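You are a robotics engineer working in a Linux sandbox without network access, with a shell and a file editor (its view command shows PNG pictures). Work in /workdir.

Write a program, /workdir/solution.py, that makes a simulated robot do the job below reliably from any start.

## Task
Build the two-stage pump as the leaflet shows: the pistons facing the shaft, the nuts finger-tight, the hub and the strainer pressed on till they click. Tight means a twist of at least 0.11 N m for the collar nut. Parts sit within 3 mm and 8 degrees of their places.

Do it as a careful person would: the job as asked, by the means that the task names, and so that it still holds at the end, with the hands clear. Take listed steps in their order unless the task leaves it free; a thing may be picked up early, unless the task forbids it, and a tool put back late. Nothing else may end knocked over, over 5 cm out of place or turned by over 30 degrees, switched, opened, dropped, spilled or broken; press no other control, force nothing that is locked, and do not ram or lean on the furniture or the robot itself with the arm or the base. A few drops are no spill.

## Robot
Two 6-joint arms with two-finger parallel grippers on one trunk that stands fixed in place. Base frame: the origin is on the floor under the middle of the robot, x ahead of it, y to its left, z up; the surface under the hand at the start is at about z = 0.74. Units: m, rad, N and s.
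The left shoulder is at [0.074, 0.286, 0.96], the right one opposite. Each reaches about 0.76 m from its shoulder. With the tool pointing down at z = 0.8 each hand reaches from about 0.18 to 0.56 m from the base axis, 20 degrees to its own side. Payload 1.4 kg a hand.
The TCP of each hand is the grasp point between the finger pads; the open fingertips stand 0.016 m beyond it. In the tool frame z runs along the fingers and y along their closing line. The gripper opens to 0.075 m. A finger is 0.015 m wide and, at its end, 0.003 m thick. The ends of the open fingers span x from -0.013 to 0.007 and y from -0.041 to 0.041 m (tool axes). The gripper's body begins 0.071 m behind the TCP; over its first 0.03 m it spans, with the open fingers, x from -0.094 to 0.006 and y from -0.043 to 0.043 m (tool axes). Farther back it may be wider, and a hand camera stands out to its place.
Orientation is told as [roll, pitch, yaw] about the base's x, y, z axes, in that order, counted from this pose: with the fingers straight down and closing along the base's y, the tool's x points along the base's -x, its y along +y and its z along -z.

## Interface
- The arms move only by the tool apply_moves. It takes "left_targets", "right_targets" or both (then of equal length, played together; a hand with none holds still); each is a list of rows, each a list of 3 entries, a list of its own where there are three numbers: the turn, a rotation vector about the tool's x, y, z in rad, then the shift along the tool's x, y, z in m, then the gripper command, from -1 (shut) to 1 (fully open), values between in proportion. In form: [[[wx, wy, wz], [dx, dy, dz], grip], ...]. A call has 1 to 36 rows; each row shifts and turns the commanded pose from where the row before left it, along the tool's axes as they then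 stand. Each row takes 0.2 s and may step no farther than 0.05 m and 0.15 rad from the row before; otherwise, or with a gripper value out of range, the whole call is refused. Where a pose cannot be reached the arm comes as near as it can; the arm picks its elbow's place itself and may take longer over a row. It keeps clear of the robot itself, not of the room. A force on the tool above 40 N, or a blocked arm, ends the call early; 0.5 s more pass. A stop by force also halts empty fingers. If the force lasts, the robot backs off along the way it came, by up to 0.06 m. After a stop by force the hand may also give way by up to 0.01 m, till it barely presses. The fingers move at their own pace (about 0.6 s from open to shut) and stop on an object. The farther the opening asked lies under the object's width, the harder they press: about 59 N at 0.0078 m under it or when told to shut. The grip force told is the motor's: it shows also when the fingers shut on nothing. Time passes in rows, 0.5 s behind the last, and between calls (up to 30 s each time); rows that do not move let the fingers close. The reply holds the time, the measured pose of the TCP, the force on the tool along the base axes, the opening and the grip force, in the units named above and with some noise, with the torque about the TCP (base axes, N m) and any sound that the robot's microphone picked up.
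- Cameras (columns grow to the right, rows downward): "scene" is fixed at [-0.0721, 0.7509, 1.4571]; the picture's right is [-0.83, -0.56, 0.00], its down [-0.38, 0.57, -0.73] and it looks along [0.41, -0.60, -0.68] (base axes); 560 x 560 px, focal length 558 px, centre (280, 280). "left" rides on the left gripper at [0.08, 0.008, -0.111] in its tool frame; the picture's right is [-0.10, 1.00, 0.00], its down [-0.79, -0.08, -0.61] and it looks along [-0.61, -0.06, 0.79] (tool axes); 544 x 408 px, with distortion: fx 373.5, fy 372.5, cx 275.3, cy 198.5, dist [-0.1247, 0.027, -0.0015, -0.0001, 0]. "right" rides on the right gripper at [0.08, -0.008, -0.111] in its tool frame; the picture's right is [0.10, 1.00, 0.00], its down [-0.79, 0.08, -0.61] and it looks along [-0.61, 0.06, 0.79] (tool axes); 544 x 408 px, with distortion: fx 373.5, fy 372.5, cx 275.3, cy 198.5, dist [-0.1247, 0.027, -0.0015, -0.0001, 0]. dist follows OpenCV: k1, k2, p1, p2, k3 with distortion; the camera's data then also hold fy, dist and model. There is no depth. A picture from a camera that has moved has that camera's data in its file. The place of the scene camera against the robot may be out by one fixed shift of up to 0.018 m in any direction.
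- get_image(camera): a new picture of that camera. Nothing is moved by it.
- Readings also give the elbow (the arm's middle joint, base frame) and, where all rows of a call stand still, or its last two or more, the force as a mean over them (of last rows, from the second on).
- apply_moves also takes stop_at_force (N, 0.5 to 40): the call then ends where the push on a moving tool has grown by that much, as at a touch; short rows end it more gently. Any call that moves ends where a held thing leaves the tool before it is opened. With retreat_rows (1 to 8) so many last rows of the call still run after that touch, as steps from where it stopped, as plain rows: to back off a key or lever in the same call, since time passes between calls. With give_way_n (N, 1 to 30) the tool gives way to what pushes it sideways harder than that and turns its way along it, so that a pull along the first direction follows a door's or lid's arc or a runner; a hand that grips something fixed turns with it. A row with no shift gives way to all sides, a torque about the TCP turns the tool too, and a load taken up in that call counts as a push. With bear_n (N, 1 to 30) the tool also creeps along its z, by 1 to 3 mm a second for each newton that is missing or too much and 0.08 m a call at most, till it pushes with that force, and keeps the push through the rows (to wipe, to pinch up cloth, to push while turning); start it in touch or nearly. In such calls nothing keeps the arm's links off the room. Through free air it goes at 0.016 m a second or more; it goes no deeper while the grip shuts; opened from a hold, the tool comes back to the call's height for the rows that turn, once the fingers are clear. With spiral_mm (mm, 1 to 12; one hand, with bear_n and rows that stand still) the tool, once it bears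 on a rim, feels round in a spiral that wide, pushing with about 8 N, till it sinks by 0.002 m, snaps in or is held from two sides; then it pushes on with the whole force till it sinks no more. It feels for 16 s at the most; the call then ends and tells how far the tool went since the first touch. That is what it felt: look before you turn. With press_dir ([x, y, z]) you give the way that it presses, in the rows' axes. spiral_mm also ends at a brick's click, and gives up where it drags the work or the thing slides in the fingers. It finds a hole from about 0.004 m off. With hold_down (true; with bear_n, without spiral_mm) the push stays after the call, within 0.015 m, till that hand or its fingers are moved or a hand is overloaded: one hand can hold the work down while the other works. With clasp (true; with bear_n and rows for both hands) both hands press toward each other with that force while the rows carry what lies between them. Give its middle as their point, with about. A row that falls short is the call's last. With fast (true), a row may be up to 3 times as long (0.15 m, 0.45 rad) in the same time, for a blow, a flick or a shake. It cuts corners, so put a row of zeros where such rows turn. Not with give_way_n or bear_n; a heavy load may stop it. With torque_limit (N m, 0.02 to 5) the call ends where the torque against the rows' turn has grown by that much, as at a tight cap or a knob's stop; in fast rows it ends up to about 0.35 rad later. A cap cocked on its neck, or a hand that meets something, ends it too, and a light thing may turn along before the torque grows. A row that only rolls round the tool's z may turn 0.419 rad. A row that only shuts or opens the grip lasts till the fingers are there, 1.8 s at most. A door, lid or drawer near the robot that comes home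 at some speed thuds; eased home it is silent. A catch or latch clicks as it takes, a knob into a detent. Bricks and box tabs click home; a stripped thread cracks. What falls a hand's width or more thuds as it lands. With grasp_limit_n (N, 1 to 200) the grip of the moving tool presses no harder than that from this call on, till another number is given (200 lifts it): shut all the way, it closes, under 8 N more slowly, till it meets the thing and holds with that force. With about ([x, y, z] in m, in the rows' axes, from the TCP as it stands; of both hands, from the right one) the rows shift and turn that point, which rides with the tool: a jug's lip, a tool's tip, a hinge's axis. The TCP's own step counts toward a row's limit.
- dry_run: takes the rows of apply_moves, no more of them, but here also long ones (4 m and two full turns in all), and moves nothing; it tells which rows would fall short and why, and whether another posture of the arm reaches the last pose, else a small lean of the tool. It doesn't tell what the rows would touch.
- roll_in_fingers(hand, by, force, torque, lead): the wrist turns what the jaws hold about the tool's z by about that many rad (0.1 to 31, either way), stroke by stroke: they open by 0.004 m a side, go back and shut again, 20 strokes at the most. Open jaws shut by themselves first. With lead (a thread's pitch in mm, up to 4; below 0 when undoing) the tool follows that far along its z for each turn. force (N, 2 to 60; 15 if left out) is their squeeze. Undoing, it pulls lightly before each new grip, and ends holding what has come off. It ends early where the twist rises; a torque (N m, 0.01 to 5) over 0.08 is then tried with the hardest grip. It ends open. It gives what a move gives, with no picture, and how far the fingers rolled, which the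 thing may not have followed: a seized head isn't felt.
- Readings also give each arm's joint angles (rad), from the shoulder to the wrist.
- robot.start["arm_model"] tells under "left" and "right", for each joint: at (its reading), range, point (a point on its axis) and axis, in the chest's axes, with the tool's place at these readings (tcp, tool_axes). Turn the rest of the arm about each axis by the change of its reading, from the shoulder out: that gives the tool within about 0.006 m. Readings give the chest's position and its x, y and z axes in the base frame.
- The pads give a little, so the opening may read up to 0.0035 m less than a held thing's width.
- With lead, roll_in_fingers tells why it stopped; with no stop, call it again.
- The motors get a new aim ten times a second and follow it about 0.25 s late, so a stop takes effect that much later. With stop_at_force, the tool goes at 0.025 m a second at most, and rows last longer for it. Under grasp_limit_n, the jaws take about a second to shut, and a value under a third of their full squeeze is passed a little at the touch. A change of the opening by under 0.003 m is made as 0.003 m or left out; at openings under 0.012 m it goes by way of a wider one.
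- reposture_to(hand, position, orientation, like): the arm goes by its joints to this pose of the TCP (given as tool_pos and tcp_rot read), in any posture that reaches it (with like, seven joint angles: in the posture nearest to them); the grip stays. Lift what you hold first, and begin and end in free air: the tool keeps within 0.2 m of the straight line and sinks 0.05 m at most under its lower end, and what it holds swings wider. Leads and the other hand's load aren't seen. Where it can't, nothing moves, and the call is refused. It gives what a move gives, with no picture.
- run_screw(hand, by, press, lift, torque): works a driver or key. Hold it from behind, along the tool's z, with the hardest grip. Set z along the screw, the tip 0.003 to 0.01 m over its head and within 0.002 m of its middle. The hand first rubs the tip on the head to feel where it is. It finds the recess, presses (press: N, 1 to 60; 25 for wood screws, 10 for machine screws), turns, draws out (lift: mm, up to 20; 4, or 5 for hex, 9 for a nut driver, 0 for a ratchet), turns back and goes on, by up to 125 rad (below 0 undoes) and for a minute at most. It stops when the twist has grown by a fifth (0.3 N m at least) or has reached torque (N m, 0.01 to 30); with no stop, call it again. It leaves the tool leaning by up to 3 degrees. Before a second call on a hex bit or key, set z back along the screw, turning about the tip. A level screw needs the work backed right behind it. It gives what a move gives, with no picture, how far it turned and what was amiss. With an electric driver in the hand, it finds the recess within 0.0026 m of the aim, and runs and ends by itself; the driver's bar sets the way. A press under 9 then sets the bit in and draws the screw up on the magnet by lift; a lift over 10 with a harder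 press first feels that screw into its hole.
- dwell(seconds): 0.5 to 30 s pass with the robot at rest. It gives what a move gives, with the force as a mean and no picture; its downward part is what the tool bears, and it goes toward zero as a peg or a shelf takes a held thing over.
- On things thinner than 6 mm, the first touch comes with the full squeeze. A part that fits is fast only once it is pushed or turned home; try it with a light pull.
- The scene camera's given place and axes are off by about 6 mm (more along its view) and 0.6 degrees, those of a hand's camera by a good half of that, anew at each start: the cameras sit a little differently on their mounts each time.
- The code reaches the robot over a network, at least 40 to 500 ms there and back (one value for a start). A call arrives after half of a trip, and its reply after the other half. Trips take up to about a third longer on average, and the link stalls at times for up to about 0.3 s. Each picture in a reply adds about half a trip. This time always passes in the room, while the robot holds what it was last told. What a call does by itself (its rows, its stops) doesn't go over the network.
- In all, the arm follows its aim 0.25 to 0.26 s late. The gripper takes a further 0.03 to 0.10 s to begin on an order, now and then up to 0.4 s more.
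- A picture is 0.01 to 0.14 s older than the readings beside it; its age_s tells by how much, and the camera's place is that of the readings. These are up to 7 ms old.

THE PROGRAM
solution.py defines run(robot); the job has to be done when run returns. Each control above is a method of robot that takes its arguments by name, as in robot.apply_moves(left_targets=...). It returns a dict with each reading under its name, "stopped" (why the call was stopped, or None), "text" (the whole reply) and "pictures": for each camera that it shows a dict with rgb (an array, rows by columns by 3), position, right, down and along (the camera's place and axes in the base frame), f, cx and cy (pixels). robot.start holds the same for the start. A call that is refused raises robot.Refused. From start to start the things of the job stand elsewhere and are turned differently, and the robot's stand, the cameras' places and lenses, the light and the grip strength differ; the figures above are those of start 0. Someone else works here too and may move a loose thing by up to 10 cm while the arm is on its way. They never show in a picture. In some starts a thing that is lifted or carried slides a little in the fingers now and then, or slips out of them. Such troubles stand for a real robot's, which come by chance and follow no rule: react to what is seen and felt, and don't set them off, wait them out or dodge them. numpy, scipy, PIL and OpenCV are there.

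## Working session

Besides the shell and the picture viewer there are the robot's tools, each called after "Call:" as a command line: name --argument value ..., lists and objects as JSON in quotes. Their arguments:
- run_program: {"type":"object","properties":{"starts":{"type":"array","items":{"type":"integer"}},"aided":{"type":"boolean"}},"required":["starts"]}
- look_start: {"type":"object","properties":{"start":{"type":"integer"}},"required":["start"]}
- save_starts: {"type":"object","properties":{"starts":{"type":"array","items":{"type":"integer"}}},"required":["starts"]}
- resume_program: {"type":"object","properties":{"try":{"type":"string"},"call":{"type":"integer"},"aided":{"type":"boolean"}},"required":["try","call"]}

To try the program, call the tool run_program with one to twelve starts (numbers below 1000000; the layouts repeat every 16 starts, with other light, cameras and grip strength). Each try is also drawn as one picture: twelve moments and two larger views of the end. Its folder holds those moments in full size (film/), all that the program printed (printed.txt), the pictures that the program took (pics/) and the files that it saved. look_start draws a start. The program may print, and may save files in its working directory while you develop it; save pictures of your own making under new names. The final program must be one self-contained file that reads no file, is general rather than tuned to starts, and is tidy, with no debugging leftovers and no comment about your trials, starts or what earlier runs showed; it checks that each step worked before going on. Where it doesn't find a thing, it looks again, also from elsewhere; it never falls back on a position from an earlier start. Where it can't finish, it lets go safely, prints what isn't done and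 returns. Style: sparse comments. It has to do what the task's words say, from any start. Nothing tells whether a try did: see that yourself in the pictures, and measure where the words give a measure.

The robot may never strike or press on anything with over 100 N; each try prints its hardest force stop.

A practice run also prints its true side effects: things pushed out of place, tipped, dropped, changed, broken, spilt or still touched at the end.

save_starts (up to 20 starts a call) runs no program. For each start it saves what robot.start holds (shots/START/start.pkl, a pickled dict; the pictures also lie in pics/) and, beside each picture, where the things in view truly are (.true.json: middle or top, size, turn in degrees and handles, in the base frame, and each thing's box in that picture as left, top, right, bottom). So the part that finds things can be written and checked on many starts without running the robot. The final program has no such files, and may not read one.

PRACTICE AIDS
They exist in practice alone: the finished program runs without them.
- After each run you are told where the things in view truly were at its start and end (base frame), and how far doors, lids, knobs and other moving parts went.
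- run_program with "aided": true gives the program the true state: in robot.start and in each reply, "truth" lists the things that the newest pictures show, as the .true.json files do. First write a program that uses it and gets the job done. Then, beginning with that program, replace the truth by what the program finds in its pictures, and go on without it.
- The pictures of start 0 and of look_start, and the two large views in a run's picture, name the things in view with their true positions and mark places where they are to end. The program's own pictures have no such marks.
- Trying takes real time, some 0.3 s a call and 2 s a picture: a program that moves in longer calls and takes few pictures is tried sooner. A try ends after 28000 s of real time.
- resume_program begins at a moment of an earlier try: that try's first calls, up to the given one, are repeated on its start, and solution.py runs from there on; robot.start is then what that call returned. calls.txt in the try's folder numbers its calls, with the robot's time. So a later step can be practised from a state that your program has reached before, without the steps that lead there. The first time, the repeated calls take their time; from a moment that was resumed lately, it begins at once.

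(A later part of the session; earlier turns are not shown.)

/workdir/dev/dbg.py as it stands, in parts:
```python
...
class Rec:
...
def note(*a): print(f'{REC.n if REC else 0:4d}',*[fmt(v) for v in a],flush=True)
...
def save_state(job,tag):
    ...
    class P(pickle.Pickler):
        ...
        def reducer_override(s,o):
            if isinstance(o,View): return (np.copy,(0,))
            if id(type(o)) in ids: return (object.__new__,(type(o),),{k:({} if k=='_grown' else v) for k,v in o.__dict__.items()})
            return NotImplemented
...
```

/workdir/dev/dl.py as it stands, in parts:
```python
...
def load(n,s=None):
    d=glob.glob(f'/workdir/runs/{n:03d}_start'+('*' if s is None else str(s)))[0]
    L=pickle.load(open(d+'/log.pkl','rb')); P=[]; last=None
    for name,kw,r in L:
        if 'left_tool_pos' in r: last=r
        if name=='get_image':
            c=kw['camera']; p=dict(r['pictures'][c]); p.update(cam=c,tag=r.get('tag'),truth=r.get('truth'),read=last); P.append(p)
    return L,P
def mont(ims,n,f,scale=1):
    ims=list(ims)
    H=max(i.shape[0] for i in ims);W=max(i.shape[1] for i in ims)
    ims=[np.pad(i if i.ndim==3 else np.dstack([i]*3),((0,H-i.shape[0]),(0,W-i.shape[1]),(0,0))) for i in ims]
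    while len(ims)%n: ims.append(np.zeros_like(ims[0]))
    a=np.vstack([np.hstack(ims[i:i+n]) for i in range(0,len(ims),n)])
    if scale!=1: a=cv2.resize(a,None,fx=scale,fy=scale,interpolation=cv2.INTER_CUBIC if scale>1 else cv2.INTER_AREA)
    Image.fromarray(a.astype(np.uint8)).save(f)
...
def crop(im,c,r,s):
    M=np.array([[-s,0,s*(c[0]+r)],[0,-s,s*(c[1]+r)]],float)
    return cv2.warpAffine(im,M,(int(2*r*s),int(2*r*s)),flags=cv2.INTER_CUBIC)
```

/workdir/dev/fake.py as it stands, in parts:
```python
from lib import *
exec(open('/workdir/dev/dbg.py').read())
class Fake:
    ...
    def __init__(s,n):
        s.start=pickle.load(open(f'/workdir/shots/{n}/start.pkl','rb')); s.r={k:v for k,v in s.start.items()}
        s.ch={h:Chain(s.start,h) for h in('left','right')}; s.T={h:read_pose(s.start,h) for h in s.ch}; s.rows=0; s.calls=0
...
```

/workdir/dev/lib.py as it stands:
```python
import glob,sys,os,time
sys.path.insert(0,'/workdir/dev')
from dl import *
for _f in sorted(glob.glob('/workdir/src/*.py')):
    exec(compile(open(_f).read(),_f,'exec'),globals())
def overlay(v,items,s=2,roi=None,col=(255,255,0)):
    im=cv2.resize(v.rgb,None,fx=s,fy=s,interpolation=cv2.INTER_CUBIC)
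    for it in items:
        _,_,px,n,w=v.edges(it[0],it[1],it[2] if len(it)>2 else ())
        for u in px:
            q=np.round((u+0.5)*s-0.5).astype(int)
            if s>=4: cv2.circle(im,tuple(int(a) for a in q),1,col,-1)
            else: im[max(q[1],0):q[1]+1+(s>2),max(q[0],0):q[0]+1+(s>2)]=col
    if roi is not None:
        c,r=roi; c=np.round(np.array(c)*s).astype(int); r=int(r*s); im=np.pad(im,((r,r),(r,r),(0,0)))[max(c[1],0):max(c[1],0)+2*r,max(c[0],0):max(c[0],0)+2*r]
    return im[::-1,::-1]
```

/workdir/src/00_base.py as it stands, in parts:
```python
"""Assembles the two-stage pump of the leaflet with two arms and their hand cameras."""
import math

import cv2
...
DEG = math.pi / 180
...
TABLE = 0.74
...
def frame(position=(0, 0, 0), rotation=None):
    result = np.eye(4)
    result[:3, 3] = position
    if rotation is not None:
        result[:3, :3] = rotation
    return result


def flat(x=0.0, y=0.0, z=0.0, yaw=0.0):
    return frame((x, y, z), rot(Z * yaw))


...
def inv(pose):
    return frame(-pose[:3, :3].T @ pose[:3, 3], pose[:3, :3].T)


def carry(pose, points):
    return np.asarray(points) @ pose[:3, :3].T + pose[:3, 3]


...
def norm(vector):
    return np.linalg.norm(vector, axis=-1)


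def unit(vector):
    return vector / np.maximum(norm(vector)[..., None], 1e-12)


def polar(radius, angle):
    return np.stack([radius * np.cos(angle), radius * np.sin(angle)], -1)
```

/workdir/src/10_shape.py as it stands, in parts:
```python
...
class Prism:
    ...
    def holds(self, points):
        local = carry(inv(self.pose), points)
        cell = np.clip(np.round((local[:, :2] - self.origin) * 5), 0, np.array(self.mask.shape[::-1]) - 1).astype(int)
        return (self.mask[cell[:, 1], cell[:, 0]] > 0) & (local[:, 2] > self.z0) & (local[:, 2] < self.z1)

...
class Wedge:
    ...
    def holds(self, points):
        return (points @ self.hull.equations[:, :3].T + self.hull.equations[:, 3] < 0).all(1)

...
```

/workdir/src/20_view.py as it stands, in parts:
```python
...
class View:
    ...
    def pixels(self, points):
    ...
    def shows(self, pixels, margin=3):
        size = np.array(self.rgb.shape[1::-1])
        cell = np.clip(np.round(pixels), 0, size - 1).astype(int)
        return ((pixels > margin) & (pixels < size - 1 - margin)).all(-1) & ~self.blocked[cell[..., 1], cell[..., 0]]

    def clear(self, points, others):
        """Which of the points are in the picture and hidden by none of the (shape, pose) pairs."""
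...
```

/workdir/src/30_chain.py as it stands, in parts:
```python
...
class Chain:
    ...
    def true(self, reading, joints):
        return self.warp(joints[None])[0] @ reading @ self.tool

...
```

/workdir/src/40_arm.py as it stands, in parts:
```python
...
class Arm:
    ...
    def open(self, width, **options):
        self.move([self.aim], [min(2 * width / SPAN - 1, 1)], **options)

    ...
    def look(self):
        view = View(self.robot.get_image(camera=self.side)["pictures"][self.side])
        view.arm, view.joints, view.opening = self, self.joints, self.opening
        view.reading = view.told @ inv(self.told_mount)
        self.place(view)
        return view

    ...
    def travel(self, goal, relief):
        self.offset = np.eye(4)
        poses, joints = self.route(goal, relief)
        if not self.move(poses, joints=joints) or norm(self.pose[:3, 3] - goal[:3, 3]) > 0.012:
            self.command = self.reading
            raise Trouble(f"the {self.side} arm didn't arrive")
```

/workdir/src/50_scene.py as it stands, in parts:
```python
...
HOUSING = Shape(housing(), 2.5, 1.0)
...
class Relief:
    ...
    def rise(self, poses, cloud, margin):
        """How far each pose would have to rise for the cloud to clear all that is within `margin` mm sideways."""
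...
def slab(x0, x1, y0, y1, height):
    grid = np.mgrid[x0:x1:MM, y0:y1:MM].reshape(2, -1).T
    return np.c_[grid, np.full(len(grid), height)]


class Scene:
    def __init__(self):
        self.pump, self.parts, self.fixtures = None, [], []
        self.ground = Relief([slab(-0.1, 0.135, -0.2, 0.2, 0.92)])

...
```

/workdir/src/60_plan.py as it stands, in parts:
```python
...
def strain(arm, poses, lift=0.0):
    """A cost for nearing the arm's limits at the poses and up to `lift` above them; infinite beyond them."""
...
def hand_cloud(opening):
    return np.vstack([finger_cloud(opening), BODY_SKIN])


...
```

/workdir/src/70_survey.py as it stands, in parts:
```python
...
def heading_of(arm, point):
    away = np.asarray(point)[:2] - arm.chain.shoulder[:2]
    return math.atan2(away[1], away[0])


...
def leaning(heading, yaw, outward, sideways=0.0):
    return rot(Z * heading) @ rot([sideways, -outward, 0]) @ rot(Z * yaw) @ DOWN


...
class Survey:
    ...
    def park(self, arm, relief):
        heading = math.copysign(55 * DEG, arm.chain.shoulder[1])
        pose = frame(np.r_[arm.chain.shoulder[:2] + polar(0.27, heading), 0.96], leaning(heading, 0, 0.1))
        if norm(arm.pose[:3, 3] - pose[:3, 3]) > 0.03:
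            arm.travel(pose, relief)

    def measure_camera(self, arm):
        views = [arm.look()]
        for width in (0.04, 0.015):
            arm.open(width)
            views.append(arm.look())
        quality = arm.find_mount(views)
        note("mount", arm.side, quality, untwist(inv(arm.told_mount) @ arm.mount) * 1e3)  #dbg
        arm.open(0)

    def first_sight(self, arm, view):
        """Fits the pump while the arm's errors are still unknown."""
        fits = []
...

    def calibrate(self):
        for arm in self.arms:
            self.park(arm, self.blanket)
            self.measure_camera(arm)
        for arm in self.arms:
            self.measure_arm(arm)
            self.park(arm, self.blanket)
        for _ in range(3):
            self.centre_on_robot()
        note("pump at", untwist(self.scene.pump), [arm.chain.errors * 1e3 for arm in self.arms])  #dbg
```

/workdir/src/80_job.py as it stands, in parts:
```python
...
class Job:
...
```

View /workdir/runs/012_start14/film.png

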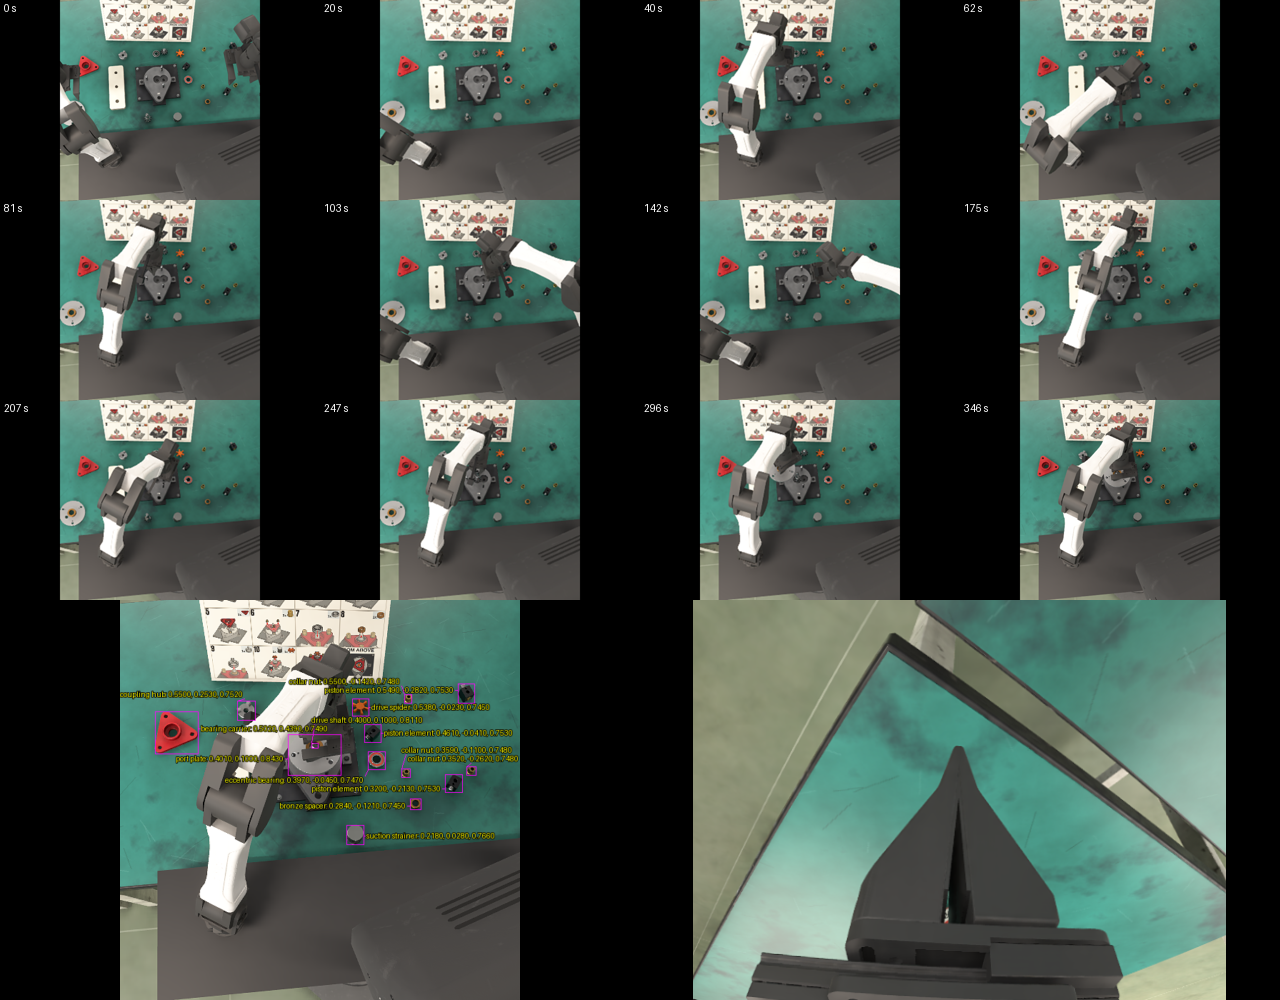

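```bash
cd /workdir; cat > dev/vv.py <<'E'
import sys; sys.path.insert(0,'/workdir/dev')
from dl import *
# usage: vv.py RUN[_start] name-substrings... [-r radius] [-n cols] [-s scale] [-c] (clean too)
a=sys.argv[1:]; opt={'-r':0,'-n':3,'-s':0}
clean='-c' in a; a=[x for x in a if x!='-c']
for k in opt:
    if k in a: i=a.index(k); opt[k]=float(a[i+1]); del a[i:i+2]
d=sorted(glob.glob('/workdir/runs/%s*'%(a[0] if '_' in a[0] else '%03d_'%int(a[0]))))[0]
fs=[f for p in a[1:] for f in sorted(glob.glob(d+'/v/*')) if (('%04d_'%int(p.split(':')[0]) in f.split('/')[-1][:5] and p.partition(':')[2] in f) if p[0].isdigit() else p in f.split('/')[-1])]
ims=[]
for f in fs:
    v=pickle.load(open(f,'rb')); px=np.vstack(v['px']+[np.zeros((0,2))])
    if opt['-r']:
        r=opt['-r']; s=opt['-s'] or 210/r; c=(px.min(0)+px.max(0))/2 if len(px) else np.array([272,150]); im=crop(v['rgb'],c,r,s); q=(c+r-px)*s
    else:
        s=opt['-s'] or 1; im=cv2.resize(v['rgb'][:300],None,fx=s,fy=s,interpolation=cv2.INTER_CUBIC)[::-1,::-1].copy(); q=np.array(im.shape[1::-1])-1-((px+.5)*s-.5)
    if clean: ims.append(im.copy())
    for u in np.round(q).astype(int):
        if 0<=u[0]<im.shape[1] and 0<=u[1]<im.shape[0]: im[u[1]:u[1]+1+(s>2.5),u[0]:u[0]+1+(s>2.5)]=(255,255,0)
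    cv2.putText(im,f.split('/')[-1][:-4],(3,12),0,.4,(255,80,255),1); ims.append(im)
mont(ims,int(opt['-n']),'/workdir/tmp/v.png'); print(len(ims))
E
python dev/vv.py 12 64 75 153 168 188 196 -n 2 -s 1.3; sed -n 165,182p runs/012_start14/calls.txt | cut -c1-250
```

```text
8
165 285.0 s get_image
166 286.2 s apply_moves
167 287.2 s apply_moves
168 287.4 s get_image
169 295.7 s apply_moves
170 297.9 s apply_moves
171 298.9 s apply_moves
172 299.8 s apply_moves
173 300.8 s apply_moves
174 301.8 s apply_moves
175 302.8 s apply_moves
176 303.7 s apply_moves
177 304.0 s get_image
178 305.2 s apply_moves
179 306.2 s apply_moves
180 307.1 s apply_moves
181 308.1 s apply_moves
182 309.1 s apply_moves
```

View /workdir/tmp/v.png

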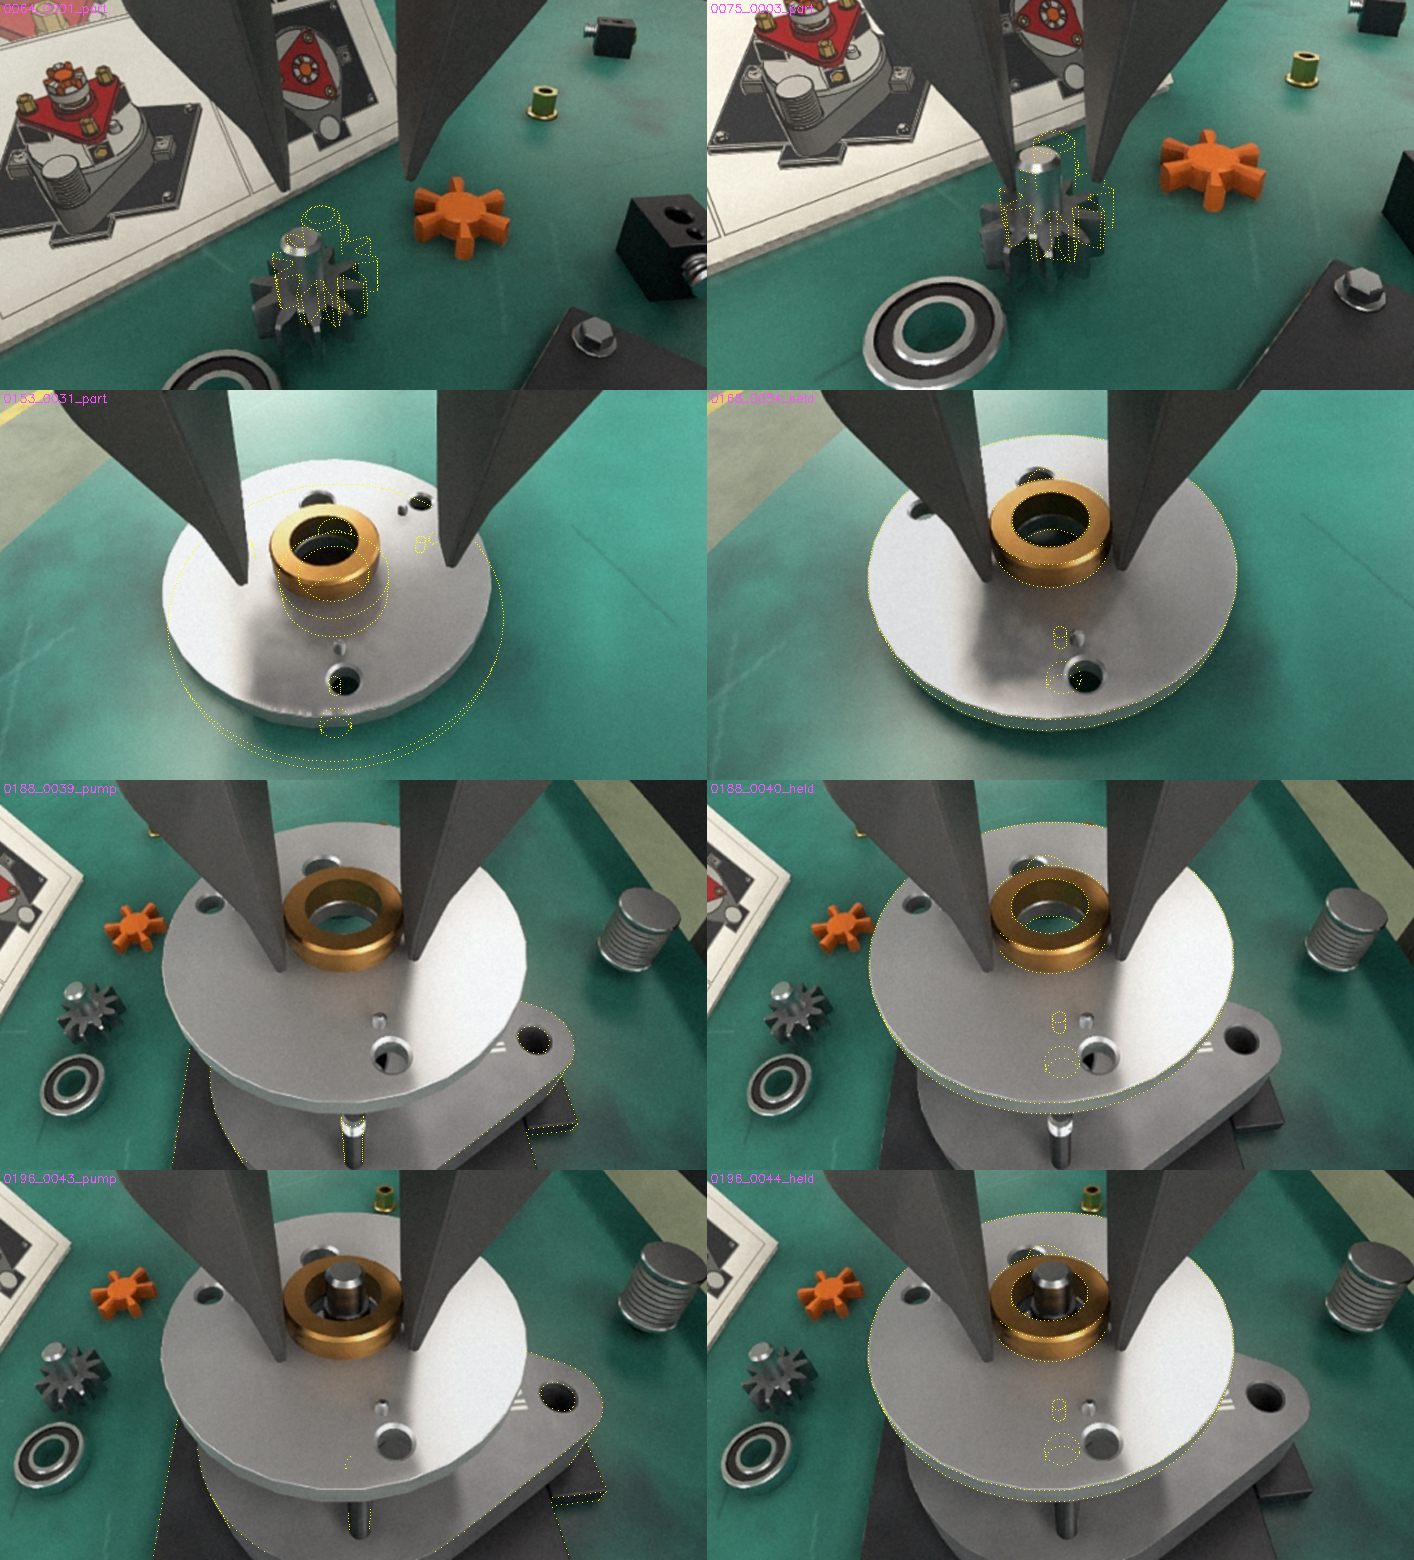

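```bash
cd /workdir; python - <<'E'
import sys; sys.path.insert(0,'dev')
from dl import *
ims=[]
for n in range(16):
    s=pickle.load(open(f'shots/{n}/start.pkl','rb')); im=s['pictures']['left']['rgb'][:300][::-1,::-1].copy(); cv2.putText(im,str(n),(5,20),0,.7,(255,0,255),2); ims.append(im)
mont(ims,4,'tmp/v.png',0.7)
import json
print(json.dumps(json.load(open(glob.glob('shots/12/pics/*scene.true.json')[0])))[:1500])
E
```

```text
{"time_s": 0.0, "things": [{"name": "drive shaft", "centre": [0.486, 0.17, 0.771], "size": [0.036, 0.034, 0.1], "yaw": -178.0, "tilt": 90, "foot_top_z": [0.747, 0.796], "box": [271, 155, 290, 187]}, {"name": "idler gear", "centre": [0.654, -0.015, 0.761], "size": [0.036, 0.034, 0.042], "yaw": -80.0, "tilt": 0, "foot_top_z": [0.74, 0.781], "box": [374, 224, 394, 243]}, {"name": "port plate", "centre": [0.348, 0.415, 0.749], "size": [0.116, 0.116, 0.018], "yaw": -23.0, "tilt": 0, "foot_top_z": [0.74, 0.758], "box": [169, 76, 221, 110]}, {"name": "eccentric bearing", "centre": [0.394, -0.054, 0.747], "size": [0.04, 0.04, 0.014], "yaw": 55.0, "tilt": 0, "foot_top_z": [0.74, 0.754], "box": [239, 267, 261, 288]}, {"name": "piston element", "centre": [0.287, -0.397, 0.753], "size": [0.039, 0.024, 0.026], "yaw": 85.0, "tilt": 0, "foot_top_z": [0.74, 0.766], "box": [208, 468, 226, 496]}, {"name": "piston element", "centre": [0.302, -0.274, 0.753], "size": [0.039, 0.024, 0.026], "yaw": -80.0, "tilt": 0, "foot_top_z": [0.74, 0.766], "box": [206, 389, 227, 416]}, {"name": "piston element", "centre": [0.512, -0.24, 0.753], "size": [0.039, 0.024, 0.026], "yaw": -139.0, "tilt": 0, "foot_top_z": [0.74, 0.766], "box": [326, 347, 348, 374]}, {"name": "bearing carrier", "centre": [0.53, 0.399, 0.749], "size": [0.096, 0.106, 0.019], "yaw": -177.0, "tilt": 0, "foot_top_z":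 [0.74, 0.759], "box": [252, 75, 299, 112]}, {"name": "shaft bearing", "centre": [0.579, -0.204, 0.745], "size": [0.035, 0.035
```

View /workdir/tmp/v.png

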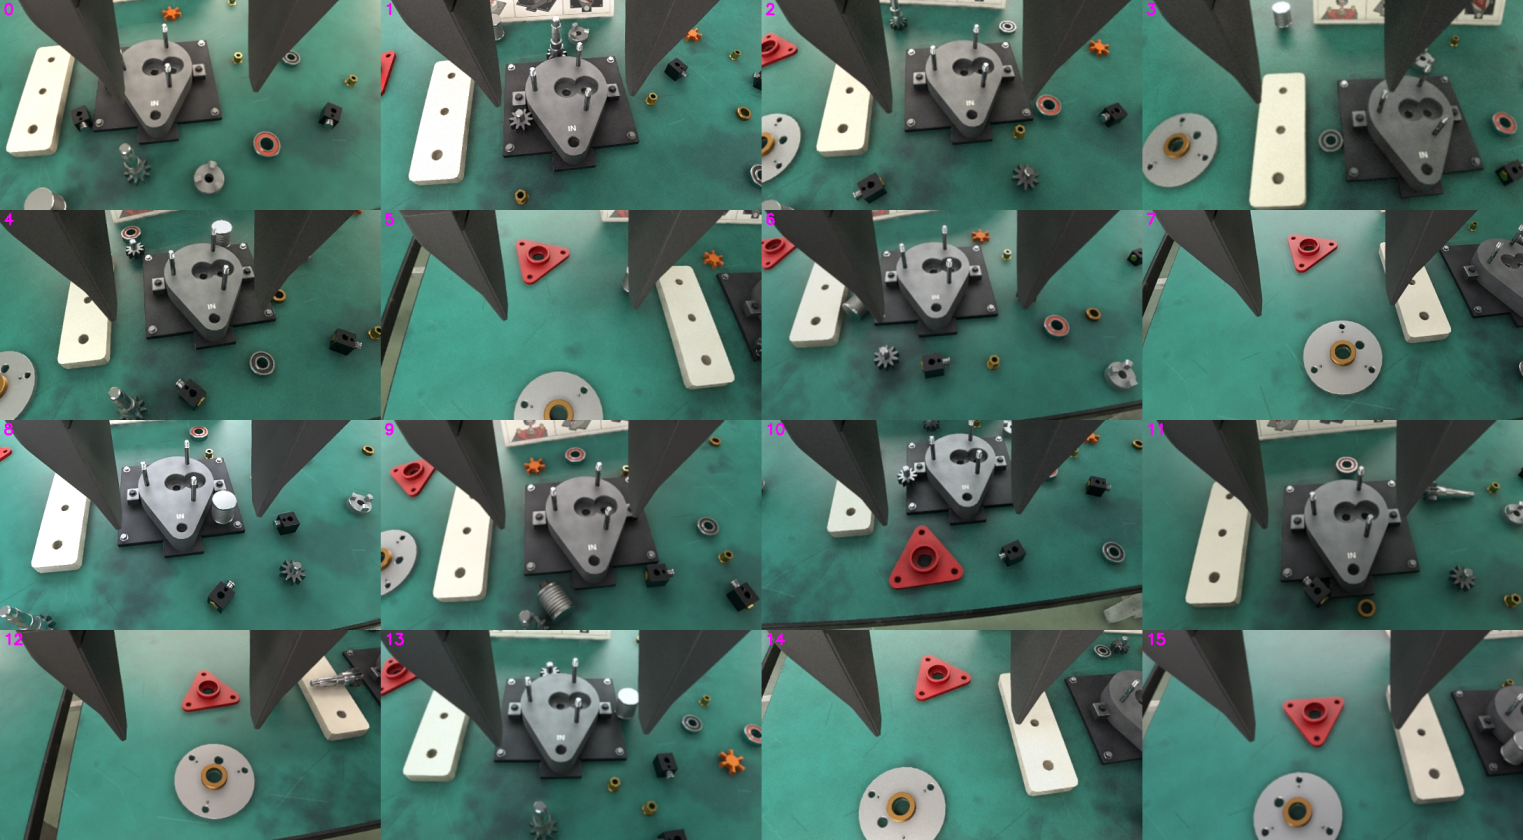

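```bash
cd /workdir; df -h . | tail -1; du -sh runs; python - <<'E'
import re
s=open('src/50_scene.py').read()
s=s.replace("slab(-0.1, 0.135, -0.2, 0.2, 0.92)","slab(-0.1, 0.13, -0.42, 0.42, 0.91)")
open('src/50_scene.py','w').write(s)
s=open('src/70_survey.py').read()
s=s.replace('''    def calibrate(self):''','''    def viewpoints(self, spots, need, turn=0.0):
        """Arms and tool poses from which each of the spots is seen well, in all `need` times."""
        options, worth = [], []
        for arm in self.arms:
            poses = np.array([frame(np.r_[arm.chain.shoulder[:2] + polar(radius, heading), 0.9],
                                    leaning(heading, yaw * DEG, outward))
                              for heading in (np.arange(-90, 91, 15) + turn) * DEG for radius in (0.18, 0.26, 0.34, 0.42)
                              for yaw in (-90, -45, 0, 45, 90) for outward in (-0.25, 0, 0.25)])
            poses = poses[(self.blanket.rise(poses, hand_cloud(0), 14) < -0.01) & (strain(arm, poses) < 0.9)]
            view = copy.copy(arm.sight)
            for pose in poses:
                view.pose = pose @ arm.mount
                rays = view.pose[:3, 3] - spots
                seen = view.shows(view.pixels(spots + 0.02 * np.array([X, Y, -X, -Y, 2 * Z])[:, None])).all(0)
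                seen &= view.clear(spots, [(HOUSING, self.scene.pump)])
                options.append((arm, pose))
                worth.append(seen * np.minimum(1, (0.29 / norm(rays)) ** 2 * unit(rays)[:, 2] / 0.85))
        worth, need, chosen = np.array(worth), np.full(len(spots), float(need)), []
        while (gain := np.minimum(worth, need).sum(1)).max() > 0.008 * len(spots):
            best = gain.argmax()
            chosen.append(options[best])
            need = np.maximum(need - worth[best], 0)
            worth[best] = 0
        note("views", len(chosen), need.mean(), (need > 0.5).mean())  #dbg
        return sorted(chosen, key=lambda option: (option[0].side, heading_of(option[0], option[1][:, 3])))

    def tour(self, spots, need, turn=0.0):
        views, chosen = [], self.viewpoints(spots, need, turn)
        for arm in self.arms:
            for pose in (pose for owner, pose in chosen if owner is arm):
                try:
                    arm.travel(pose, self.blanket)
                except Trouble as trouble:
                    note(trouble)  #dbg
                    continue
                views.append(arm.look())
            self.park(arm, self.blanket)
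        return views

    def calibrate(self):''')
s=s.replace('''        arm.open(0)

    def first''','''        arm.open(0)
        arm.sight = arm.look()

    def first''')
open('src/70_survey.py','w').write(s)
s=open('src/00_base.py').read().replace('import math\n','import copy\nimport math\n'); open('src/00_base.py','w').write(s)
E
cat > dev/t14.py <<'E'
from fake import *
for n in (14,7,0):
    r=Fake(n); job=Job(r); sv=job.survey
    P=pickle.load(open('/workdir/tmp/pumps.pkl','rb')); 
    job.scene.pump=flat(*np.ravel(P[n])[:2],TABLE) if np.shape(P[n])!=(4,4) else P[n]
    for a in job.arms: sv.park(a,sv.blanket); a.open(0); a.sight=a.look()
    g=np.mgrid[0.18:0.69:0.025,-0.52:0.6:0.025].reshape(2,-1).T; g=np.c_[g,np.full(len(g),.752)]
    g=g[~HOUSING.holds(carry(inv(job.scene.pump),g))]
    t=time.time(); ch=sv.viewpoints(g,1.3); print(time.time()-t)
    if n==14:
        for a,p in ch: print(a.side,p[:3,3],p[:3,2],(p@a.mount)[:3,2])
    r.rows=r.calls=0; v=sv.tour(g,1.3); print(r.rows,r.calls)
E
cd dev; python t14.py
```

```text
/dev/vda        252G  1.7G   80G   3% /
258M	runsTraceback (most recent call last):
  File "/workdir/dev/t14.py", line 9, in <module>
    t=time.time(); ch=sv.viewpoints(g,1.3); print(time.time()-t)
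                      ~~~~~~~~~~~~~^^^^^^^
  File "/workdir/src/70_survey.py", line 140, in viewpoints
    note("views", len(chosen), need.mean(), (need > 0.5).mean())  #dbg
    ^^^^
NameError: name 'note' is not defined. Did you mean: 'None'?
```

```bash
cd /workdir/dev; sed -i "s#^exec(open('/workdir/dev/dbg.py').read())##" fake.py; sed -i "s#^def overlay#exec(compile(open('/workdir/dev/dbg.py').read(),'dbg.py','exec'),globals())\ndef overlay#" lib.py; python t14.py
```

```text
   0 views 26 0.0331 0.0168
1.2461276054382324
left [ 0.17 -0.11  0.9 ] [ 0.  0. -1.] [ 0.6   0.1  -0.79]
left [0.19 0.17 0.9 ] [ 0.  0. -1.] [ 0.61 -0.06 -0.79]
left [0.36 0.   0.9 ] [ 0.17 -0.17 -0.97] [ 0.07 -0.74 -0.67]
left [0.42 0.09 0.9 ] [ 0.21 -0.12 -0.97] [ 0.26 -0.7  -0.67]
left [0.47 0.19 0.9 ] [ 0.24 -0.06 -0.97] [-0.02 -0.62 -0.78]
left [0.48 0.3  0.9 ] [ 0.  0. -1.] [-0.06 -0.61 -0.79]
left [0.48 0.3  0.9 ] [ 0.  0. -1.] [ 0.61 -0.06 -0.79]
left [0.48 0.3  0.9 ] [ 0.25  0.   -0.97] [ 0.79 -0.06 -0.62]
left [0.31 0.37 0.9 ] [ 0.24  0.06 -0.97] [ 0.53  0.54 -0.65]
left [0.47 0.41 0.9 ] [ 0.24  0.06 -0.97] [ 0.77  0.15 -0.62]
left [0.47 0.41 0.9 ] [ 0.24  0.06 -0.97] [ 0.29 -0.55 -0.78]
left [0.39 0.39 0.9 ] [ 0.24  0.06 -0.97] [ 0.77  0.15 -0.62]
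left [0.29 0.43 0.9 ] [ 0.21  0.12 -0.97] [ 0.37  0.66 -0.65]
left [0.35 0.47 0.9 ] [ 0.  0. -1.] [ 0.25 -0.56 -0.79]
left [0.24 0.48 0.9 ] [ 0.17  0.17 -0.97] [ 0.53 -0.33 -0.78]
left [0.19 0.53 0.9 ] [-0.12 -0.21 -0.97] [ 0.4  -0.52 -0.75]
right [ 0.19 -0.43  0.9 ] [ 0.  0. -1.] [ 0.61  0.06 -0.79]
right [ 0.22 -0.39  0.9 ] [-0.21  0.12 -0.97] [ 0.39  0.32 -0.86]
right [ 0.42 -0.51  0.9 ] [ 0.  0. -1.] [ 0.25  0.56 -0.79]
right [ 0.32 -0.3   0.9 ] [ 0.25  0.   -0.97] [ 0.79  0.06 -0.62]
right [ 0.48 -0.3   0.9 ] [ 0.  0. -1.] [ 0.06 -0.61 -0.79]
right [ 0.4 -0.3  0.9] [ 0.25  0.   -0.97] [ 0.79  0.06 -0.62]
right [ 0.48 -0.3   0.9 ] [ 0.25  0.   -0.97] [ 0.79  0.06 -0.62]
right [ 0.48 -0.3   0.9 ] [ 0.25  0.   -0.97] [ 0.14  0.61 -0.78]
right [ 0.23 -0.25  0.9 ] [ 0.24  0.06 -0.97] [ 0.73 -0.21 -0.65]
right [ 0.47 -0.19  0.9 ] [ 0.24  0.06 -0.97] [ 0.74  0.26 -0.62]
   0 views 26 0.0331 0.0168
656 31
   0 views 26 0.0385 0.0135
1.1734917163848877
   0 views 26 0.0385 0.0135
707 33
   0 views 27 0.0326 0.0199
1.0775401592254639
   0 views 27 0.0326 0.0199
715 32
```

```bash
cd /workdir; python - <<'E'
s=open('dev/dbg.py').read()
s=s.replace("            if isinstance(o,View): return (np.copy,(0,))\n","")
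s=s.replace("{k:({} if k=='_grown' else v) for k,v in o.__dict__.items()}","{k:({} if k=='_grown' else None if k in('_slopes','_headings') else v) for k,v in o.__dict__.items()}")
open('dev/dbg.py','w').write(s)
E
cat > dev/a2.py <<'E'
def run(robot):
    global REC,JOB
    REC=Rec(robot); note('T0',T0%10000,time.time()%10000)
    JOB=job=Job(REC); sv=job.survey; sv.calibrate()
    for v in sv.views: v._slopes=v._headings=None
    g=np.mgrid[0.18:0.69:0.025,-0.52:0.6:0.025].reshape(2,-1).T; g=np.c_[g,np.full(len(g),.752)]
    g=g[~HOUSING.holds(carry(inv(job.scene.pump),g))]
    note('cal done',time.time()-T0)
    sv.views+=sv.tour(g,1.3); job.truth=robot.start['truth']
    save_state(job,'survey'); note('end',time.time()%10000)
E
./mk dbg a2
```

```text
1429 lines
```

Call:
run_program --starts '[7,12,9]' --aided true

```text
start 7: the program ran to its end; ended at 336 s after 121 calls; force stops 0; side effects: none; picture: runs/013_start7/film.png
truly, at the start (base frame, m): drive shaft middle [0.558, -0.115, 0.8], turned 29.0 degrees; idler gear middle [0.472, -0.144, 0.771], turned 94.0 degrees; port plate middle [0.375, 0.275, 0.749], turned -66.0 degrees; eccentric bearing middle [0.345, -0.112, 0.747], turned 72.0 degrees; piston element middle [0.409, -0.293, 0.753], turned -64.0 degrees; piston element middle [0.303, -0.329, 0.753], turned -156.0 degrees; piston element middle [0.274, -0.219, 0.753], turned -79.0 degrees; bearing carrier middle [0.593, 0.318, 0.749], turned -19.0 degrees; shaft bearing middle [0.622, -0.303, 0.745], turned -118.0 degrees; bronze spacer middle [0.443, -0.461, 0.745], turned 115.0 degrees; drive spider middle [0.636, 0.009, 0.745], turned -177.0 degrees; collar nut middle [0.572, -0.365, 0.748], turned -31.0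 degrees; collar nut middle [0.432, -0.382, 0.748], turned -39.0 degrees; collar nut middle [0.644, -0.06, 0.748], turned -132.0 degrees; coupling hub middle [0.58, -0.415, 0.752], turned 87.0 degrees; suction strainer middle [0.312, 0.006, 0.766], turned -158.0 degrees
truly, at the end (base frame, m): drive shaft middle [0.558, -0.115, 0.8], turned 29.0 degrees; idler gear middle [0.472, -0.144, 0.771], turned 94.0 degrees; port plate middle [0.375, 0.275, 0.749], turned -66.0 degrees; eccentric bearing middle [0.345, -0.112, 0.747], turned 72.0 degrees; piston element middle [0.409, -0.293, 0.753], turned -64.0 degrees; piston element middle [0.303, -0.329, 0.753], turned -156.0 degrees; piston element middle [0.274, -0.219, 0.753], turned -79.0 degrees; bearing carrier middle [0.593, 0.318, 0.749], turned -19.0 degrees; shaft bearing middle [0.622, -0.303, 0.745], turned -118.0 degrees; bronze spacer middle [0.443, -0.461, 0.745], turned 115.0 degrees; drive spider middle [0.636, 0.009, 0.745], turned -177.0 degrees; collar nut middle [0.572, -0.365, 0.748], turned -31.0 degrees; collar nut middle [0.432, -0.382, 0.748], turned -39.0 degrees; collar nut middle [0.644, -0.06, 0.748], turned -132.0 degrees; coupling hub middle [0.58, -0.415, 0.752], turned 87.0 degrees; suction strainer middle [0.312, 0.006, 0.766], turned -158.0 degrees
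   0 T0 8.33e+03 8.33e+03
   6 mount left 0.608 [-2.3 0.1 -6.0 0.9 -0.9 -0.2]
  14 mount right 0.523 [-1.8 1.8 -1.6 -1.1 -3.7 -0.2]
  18 first sight left 0.693 [0.498 -0.047 0.733 0.006 0.020 0.001]
  20 pump left 0.628 [-0.4 -0.6 5.2 0.8 1.3 -2.6]
  22 pump left 0.656 [2.5 1.8 -1.2 -13.6 2.4 4.4]
  24 pump left 0.641 [1.3 -3.3 0.4 -0.6 2.9 -0.7]
  26 pump left 0.665 [1.4 1.9 0.5 3.0 3.6 2.8]
  28 pump left 0.613 [1.8 1.0 0.2 -8.0 -6.3 -0.1]
  30 pump left 0.68 [-1.3 0.3 -0.2 -1.6 2.1 -1.5]
  32 pump left 0.656 [-1.3 -0.4 -0.1 -4.1 -2.6 -4.4]
  34 pump left 0.677 [-2.1 0.4 -1.5 -3.2 -6.0 -6.5]
  36 pump left 0.628 [0.2 -0.6 1.1 2.9 1.7 -3.6]
  38 pump left 0.636 [0.6 0.0 0.7 1.3 0.4 6.1]
  41 first sight right 0.674 [0.504 -0.054 0.739 -0.044 -0.017 0.056]
  43 pump right 0.639 [0.2 0.7 0.6 5.2 -0.5 1.9]
  45 pump right 0.643 [-0.0 -1.0 0.2 -4.3 -1.0 9.6]
  47 pump right 0.646 [-0.8 -1.1 -0.5 1.9 0.3 -1.3]
  49 pump right 0.649 [-1.8 0.7 0.1 -0.2 -0.6 3.4]
  51 pump right 0.616 [0.3 1.2 -0.9 1.8 -3.8 -2.4]
  53 pump right 0.611 [1.4 -1.4 -1.7 5.5 3.7 4.0]
  55 pump right 0.68 [2.6 -0.9 0.3 2.6 12.2 0.8]
  57 pump right 0.662 [1.5 -1.6 -1.4 6.1 6.7 -3.1]
  59 pump right 0.546 [-0.4 -0.0 -0.4 1.2 1.7 -3.1]
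  61 pump right 0.647 [-0.9 1.4 0.4 -4.4 -4.9 -0.3]
  62 pump at [0.503 -0.050 0.740 0.000 0.000 -0.003] [3.6 -31.5 23.1 -26.4 -0.6 2.8 -47.5 5.0 7.8 -28.4 -0.0 1.1 1.2 5.2 -10.4 -0.6 -0.6 -0.6 1.7 -0.6 0.2 1.1] [-18.7 -9.6 13.7 -10.8 -46.4 45.2 -13.8 12.9 -19.1 -22.6 -0.0 -1.1 2.2 -8.4 -6.4 -3.0 -0.5 0.0 1.0 -0.1 -2.8 4.4]
  62 cal done 204
  62 views 26 0.035 0.0131
 121 STATE survey real 430 s sim 336
 121 end 8.76e+03

start 12: the program crashed; ended at 331 s after 122 calls; force stops 0; side effects: none; picture: runs/013_start12/film.png
truly, at the start (base frame, m): drive shaft middle [0.486, 0.17, 0.771], turned -178.0 degrees; idler gear middle [0.654, -0.015, 0.761], turned -80.0 degrees; port plate middle [0.348, 0.415, 0.749], turned -23.0 degrees; eccentric bearing middle [0.394, -0.054, 0.747], turned 55.0 degrees; piston element middle [0.287, -0.397, 0.753], turned 85.0 degrees; piston element middle [0.302, -0.274, 0.753], turned -80.0 degrees; piston element middle [0.512, -0.24, 0.753], turned -139.0 degrees; bearing carrier middle [0.53, 0.399, 0.749], turned -177.0 degrees; shaft bearing middle [0.579, -0.204, 0.745], turned -141.0 degrees; bronze spacer middle [0.517, -0.302, 0.745], turned -131.0 degrees; drive spider middle [0.617, -0.351, 0.745], turned 123.0 degrees; collar nut middle [0.285, -0.057, 0.748], turned 138.0 degrees; collar nut middle [0.363, -0.283, 0.748], turned 98.0 degrees; collar nut middle [0.318, -0.135, 0.748], turned 137.0 degrees; coupling hub middle [0.458, -0.443, 0.752], turned 50.0 degrees; suction strainer middle [0.501, 0.279, 0.766], turned -10.0 degrees
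truly, at the end (base frame, m): drive shaft middle [0.486, 0.17, 0.771], turned -178.0 degrees; idler gear middle [0.654, -0.015, 0.761], turned -80.0 degrees; port plate middle [0.348, 0.415, 0.749], turned -23.0 degrees; eccentric bearing middle [0.394, -0.054, 0.747], turned 55.0 degrees; piston element middle [0.287, -0.397, 0.753], turned 85.0 degrees; piston element middle [0.302, -0.274, 0.753], turned -80.0 degrees; piston element middle [0.512, -0.24, 0.753], turned -139.0 degrees; bearing carrier middle [0.53, 0.399, 0.749], turned -177.0 degrees; shaft bearing middle [0.579, -0.204, 0.745], turned -141.0 degrees; bronze spacer middle [0.517, -0.302, 0.745], turned -131.0 degrees; drive spider middle [0.617, -0.351, 0.745], turned 123.0 degrees; collar nut middle [0.285, -0.057, 0.748], turned 138.0 degrees; collar nut middle [0.363, -0.283, 0.748], turned 98.0 degrees; collar nut middle [0.318, -0.135, 0.748], turned 137.0 degrees; coupling hub middle [0.458, -0.443, 0.752], turned 50.0 degrees; suction strainer middle [0.501, 0.279, 0.766], turned -10.0 degrees
   0 T0 8.33e+03 8.33e+03
   6 mount left 0.589 [1.2 2.1 -5.8 -0.9 3.5 3.3]
  14 mount right 0.508 [-0.5 1.9 -5.3 2.0 0.1 0.7]
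  18 first sight left 0.65 [0.484 0.009 0.726 -0.003 0.081 0.004]
  20 pump left 0.616 [1.4 -2.2 4.4 0.5 2.9 -4.0]
  22 pump left 0.617 [2.2 3.2 -0.5 -11.0 9.5 2.3]
  24 pump left 0.64 [1.6 0.3 -0.6 -2.5 2.1 -2.6]
  26 pump left 0.63 [0.7 1.4 0.7 3.2 4.3 3.0]
  28 pump left 0.609 [1.0 0.8 -0.1 -6.0 -3.2 -1.5]
  30 pump left 0.695 [-1.2 0.4 0.4 -1.0 4.5 -2.3]
  32 pump left 0.632 [-0.7 -1.3 0.3 -2.5 -3.2 -5.3]
  34 pump left 0.664 [-2.2 0.2 -1.4 -0.8 -6.0 -6.9]
  36 pump left 0.631 [0.6 -0.3 0.7 1.2 1.1 -2.0]
  38 pump left 0.634 [1.3 -0.2 1.1 1.7 -0.9 5.7]
  41 first sight right 0.694 [0.498 0.008 0.739 0.031 0.006 0.001]
  43 pump right 0.683 [0.3 0.9 1.9 3.3 4.3 2.7]
  45 pump right 0.682 [-1.4 -1.5 -0.8 -6.2 0.4 8.4]
  47 pump right 0.668 [-0.2 -0.7 -0.6 -2.1 0.2 -0.6]
  49 pump right 0.669 [-1.5 1.5 -0.4 -2.5 -2.8 4.7]
  51 pump right 0.642 [-1.1 1.8 -0.4 3.4 -5.1 -2.4]
  53 pump right 0.638 [1.5 -0.3 -2.0 5.2 6.5 7.4]
  55 pump right 0.656 [1.5 -0.5 0.2 3.4 9.3 1.7]
  57 pump right 0.664 [1.9 -1.7 -2.3 4.3 8.8 -2.9]
  59 pump right 0.629 [0.4 -1.1 0.1 1.7 2.4 1.0]
  61 pump right 0.664 [-0.4 1.2 -0.1 -4.4 -1.6 -1.9]
  62 pump at [0.508 -0.013 0.740 0.000 0.000 -0.032] [31.6 -13.8 13.2 -72.9 37.3 -4.3 -33.4 6.4 3.5 -30.7 -0.0 -3.0 3.9 6.5 -8.2 -5.1 -0.7 -0.5 0.5 -3.8 -2.4 -0.9] [-23.9 -5.7 7.5 5.0 30.3 6.2 -18.8 -0.8 -18.2 -17.2 0.0 3.0 3.9 -2.7 -5.9 -3.8 -0.2 -0.0 1.8 -3.1 3.3 0.2]
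  62 cal done 199
  62 views 26 0.033 0.0174
  67 the left arm didn't arrive
Traceback (most recent call last):
  File "solution.py", line 1428, in run
    sv.views+=sv.tour(g,1.3); job.truth=robot.start['truth']
              ~~~~~~~^^^^^^^
  File "solution.py", line 1198, in tour
    self.park(arm, self.blanket)
    ~~~~~~~~~^^^^^^^^^^^^^^^^^^^
  File "solution.py", line 1092, in park
    arm.travel(pose, relief)
    ~~~~~~~~~~^^^^^^^^^^^^^^
  File "solution.py", line 836, in travel
    raise Trouble(f"the {self.side} arm didn't arrive")
<run_path>.Trouble: the right arm didn't arrive

start 9: the program ran to its end; ended at 316 s after 125 calls; force stops 0; side effects: none; picture: runs/013_start9/film.png
truly, at the start (base frame, m): drive shaft middle [0.286, 0.182, 0.79], turned -11.0 degrees; idler gear middle [0.602, 0.296, 0.761], turned -147.0 degrees; port plate middle [0.402, 0.43, 0.749], turned -90.0 degrees; eccentric bearing middle [0.599, 0.102, 0.747], turned -110.0 degrees; piston element middle [0.3, -0.098, 0.753], turned -163.0 degrees; piston element middle [0.343, 0.01, 0.753], turned 89.0 degrees; piston element middle [0.44, -0.245, 0.753], turned -5.0 degrees; bearing carrier middle [0.596, 0.44, 0.749], turned -106.0 degrees; shaft bearing middle [0.414, -0.097, 0.745], turned 59.0 degrees; bronze spacer middle [0.618, -0.206, 0.745], turned 3.0 degrees; drive spider middle [0.582, 0.183, 0.745], turned 168.0 degrees; collar nut middle [0.36, -0.105, 0.748], turned -159.0 degrees; collar nut middle [0.232, 0.105, 0.748], turned 12.0 degrees; collar nut middle [0.549, 0.01, 0.748], turned -17.0 degrees; coupling hub middle [0.37, -0.249, 0.752], turned 72.0 degrees; suction strainer middle [0.325, 0.158, 0.758], turned 120.0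 degrees
truly, at the end (base frame, m): drive shaft middle [0.286, 0.182, 0.79], turned -11.0 degrees; idler gear middle [0.602, 0.296, 0.761], turned -147.0 degrees; port plate middle [0.402, 0.43, 0.749], turned -90.0 degrees; eccentric bearing middle [0.599, 0.102, 0.747], turned -110.0 degrees; piston element middle [0.44, -0.245, 0.753], turned -5.0 degrees; bearing carrier middle [0.596, 0.44, 0.749], turned -106.0 degrees; bronze spacer middle [0.618, -0.206, 0.745], turned 3.0 degrees; drive spider middle [0.582, 0.183, 0.745], turned 168.0 degrees; collar nut middle [0.549, 0.01, 0.748], turned -17.0 degrees; suction strainer middle [0.325, 0.158, 0.758], turned 120.0 degrees; gear board middle [0.44, 0.29, 0.75], turned -90.0 degrees
   0 T0 8.33e+03 8.33e+03
   6 mount left 0.586 [-0.1 1.5 -5.6 1.0 2.9 4.0]
  14 mount right 0.544 [3.2 4.8 3.7 -0.9 1.7 -1.3]
  18 first sight left 0.64 [0.447 0.093 0.737 -0.022 0.012 -0.021]
  20 pump left 0.612 [1.0 0.1 0.6 4.0 -0.5 -0.3]
  22 pump left 0.615 [-0.6 0.7 -1.0 -12.1 7.5 -1.1]
  24 pump left 0.604 [-0.8 -0.7 -0.1 -5.0 0.7 -6.7]
  26 pump left 0.633 [1.1 1.8 1.1 -2.4 6.4 0.8]
  28 pump left 0.591 [0.5 -0.4 -1.0 -6.6 0.3 -2.1]
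  30 pump left 0.662 [-0.4 -0.3 -0.1 -5.1 3.7 -6.1]
  32 pump left 0.599 [0.6 -0.0 1.1 -5.4 3.2 -3.3]
  34 pump left 0.632 [-1.1 0.8 -0.8 -3.1 -2.2 -7.3]
  36 pump left 0.622 [-0.4 -0.3 -0.3 -0.1 -2.1 -4.4]
  38 pump left 0.606 [-0.7 0.6 0.3 1.6 -2.5 -0.2]
  41 first sight right 0.654 [0.460 0.124 0.753 0.037 -0.075 0.038]
  43 pump right 0.655 [-1.1 0.4 2.5 1.8 1.3 -5.5]
  45 pump right 0.696 [-1.3 1.4 0.4 -2.5 -2.0 8.2]
  47 pump right 0.643 [-1.5 -0.8 -1.4 2.0 -4.0 -0.8]
  49 pump right 0.677 [-1.1 2.6 0.4 -2.2 3.0 3.5]
  51 pump right 0.636 [-0.4 1.4 -0.5 1.8 -8.4 -1.0]
  53 pump right 0.642 [1.7 -2.0 0.3 1.0 6.8 -0.7]
  55 pump right 0.659 [2.1 -0.5 -0.7 1.2 11.3 0.2]
  57 pump right 0.675 [1.4 -1.2 -2.4 5.8 4.6 -0.7]
  59 pump right 0.616 [-0.3 0.1 -0.1 -1.3 -0.8 -5.8]
  61 pump right 0.644 [-1.0 1.9 0.4 -7.9 -2.5 -2.7]
  63 pump at [0.443 0.093 0.740 0.000 0.000 -0.022] [30.0 -1.2 15.4 -5.0 29.5 31.6 14.0 15.8 -36.3 -19.7 0.0 2.1 1.7 4.8 -0.9 -4.8 -0.8 -0.6 -0.6 -2.1 -0.9 -2.5] [-28.1 -13.8 21.8 55.9 -34.3 32.3 -27.0 1.8 2.3 -29.0 -0.0 -2.1 2.3 -9.8 -8.8 -4.5 -0.7 0.2 2.6 -0.7 1.8 2.4]
  63 cal done 194
  63 views 27 0.0351 0.0152
 125 STATE survey real 411 s sim 316
 125 end 8.74e+03
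```

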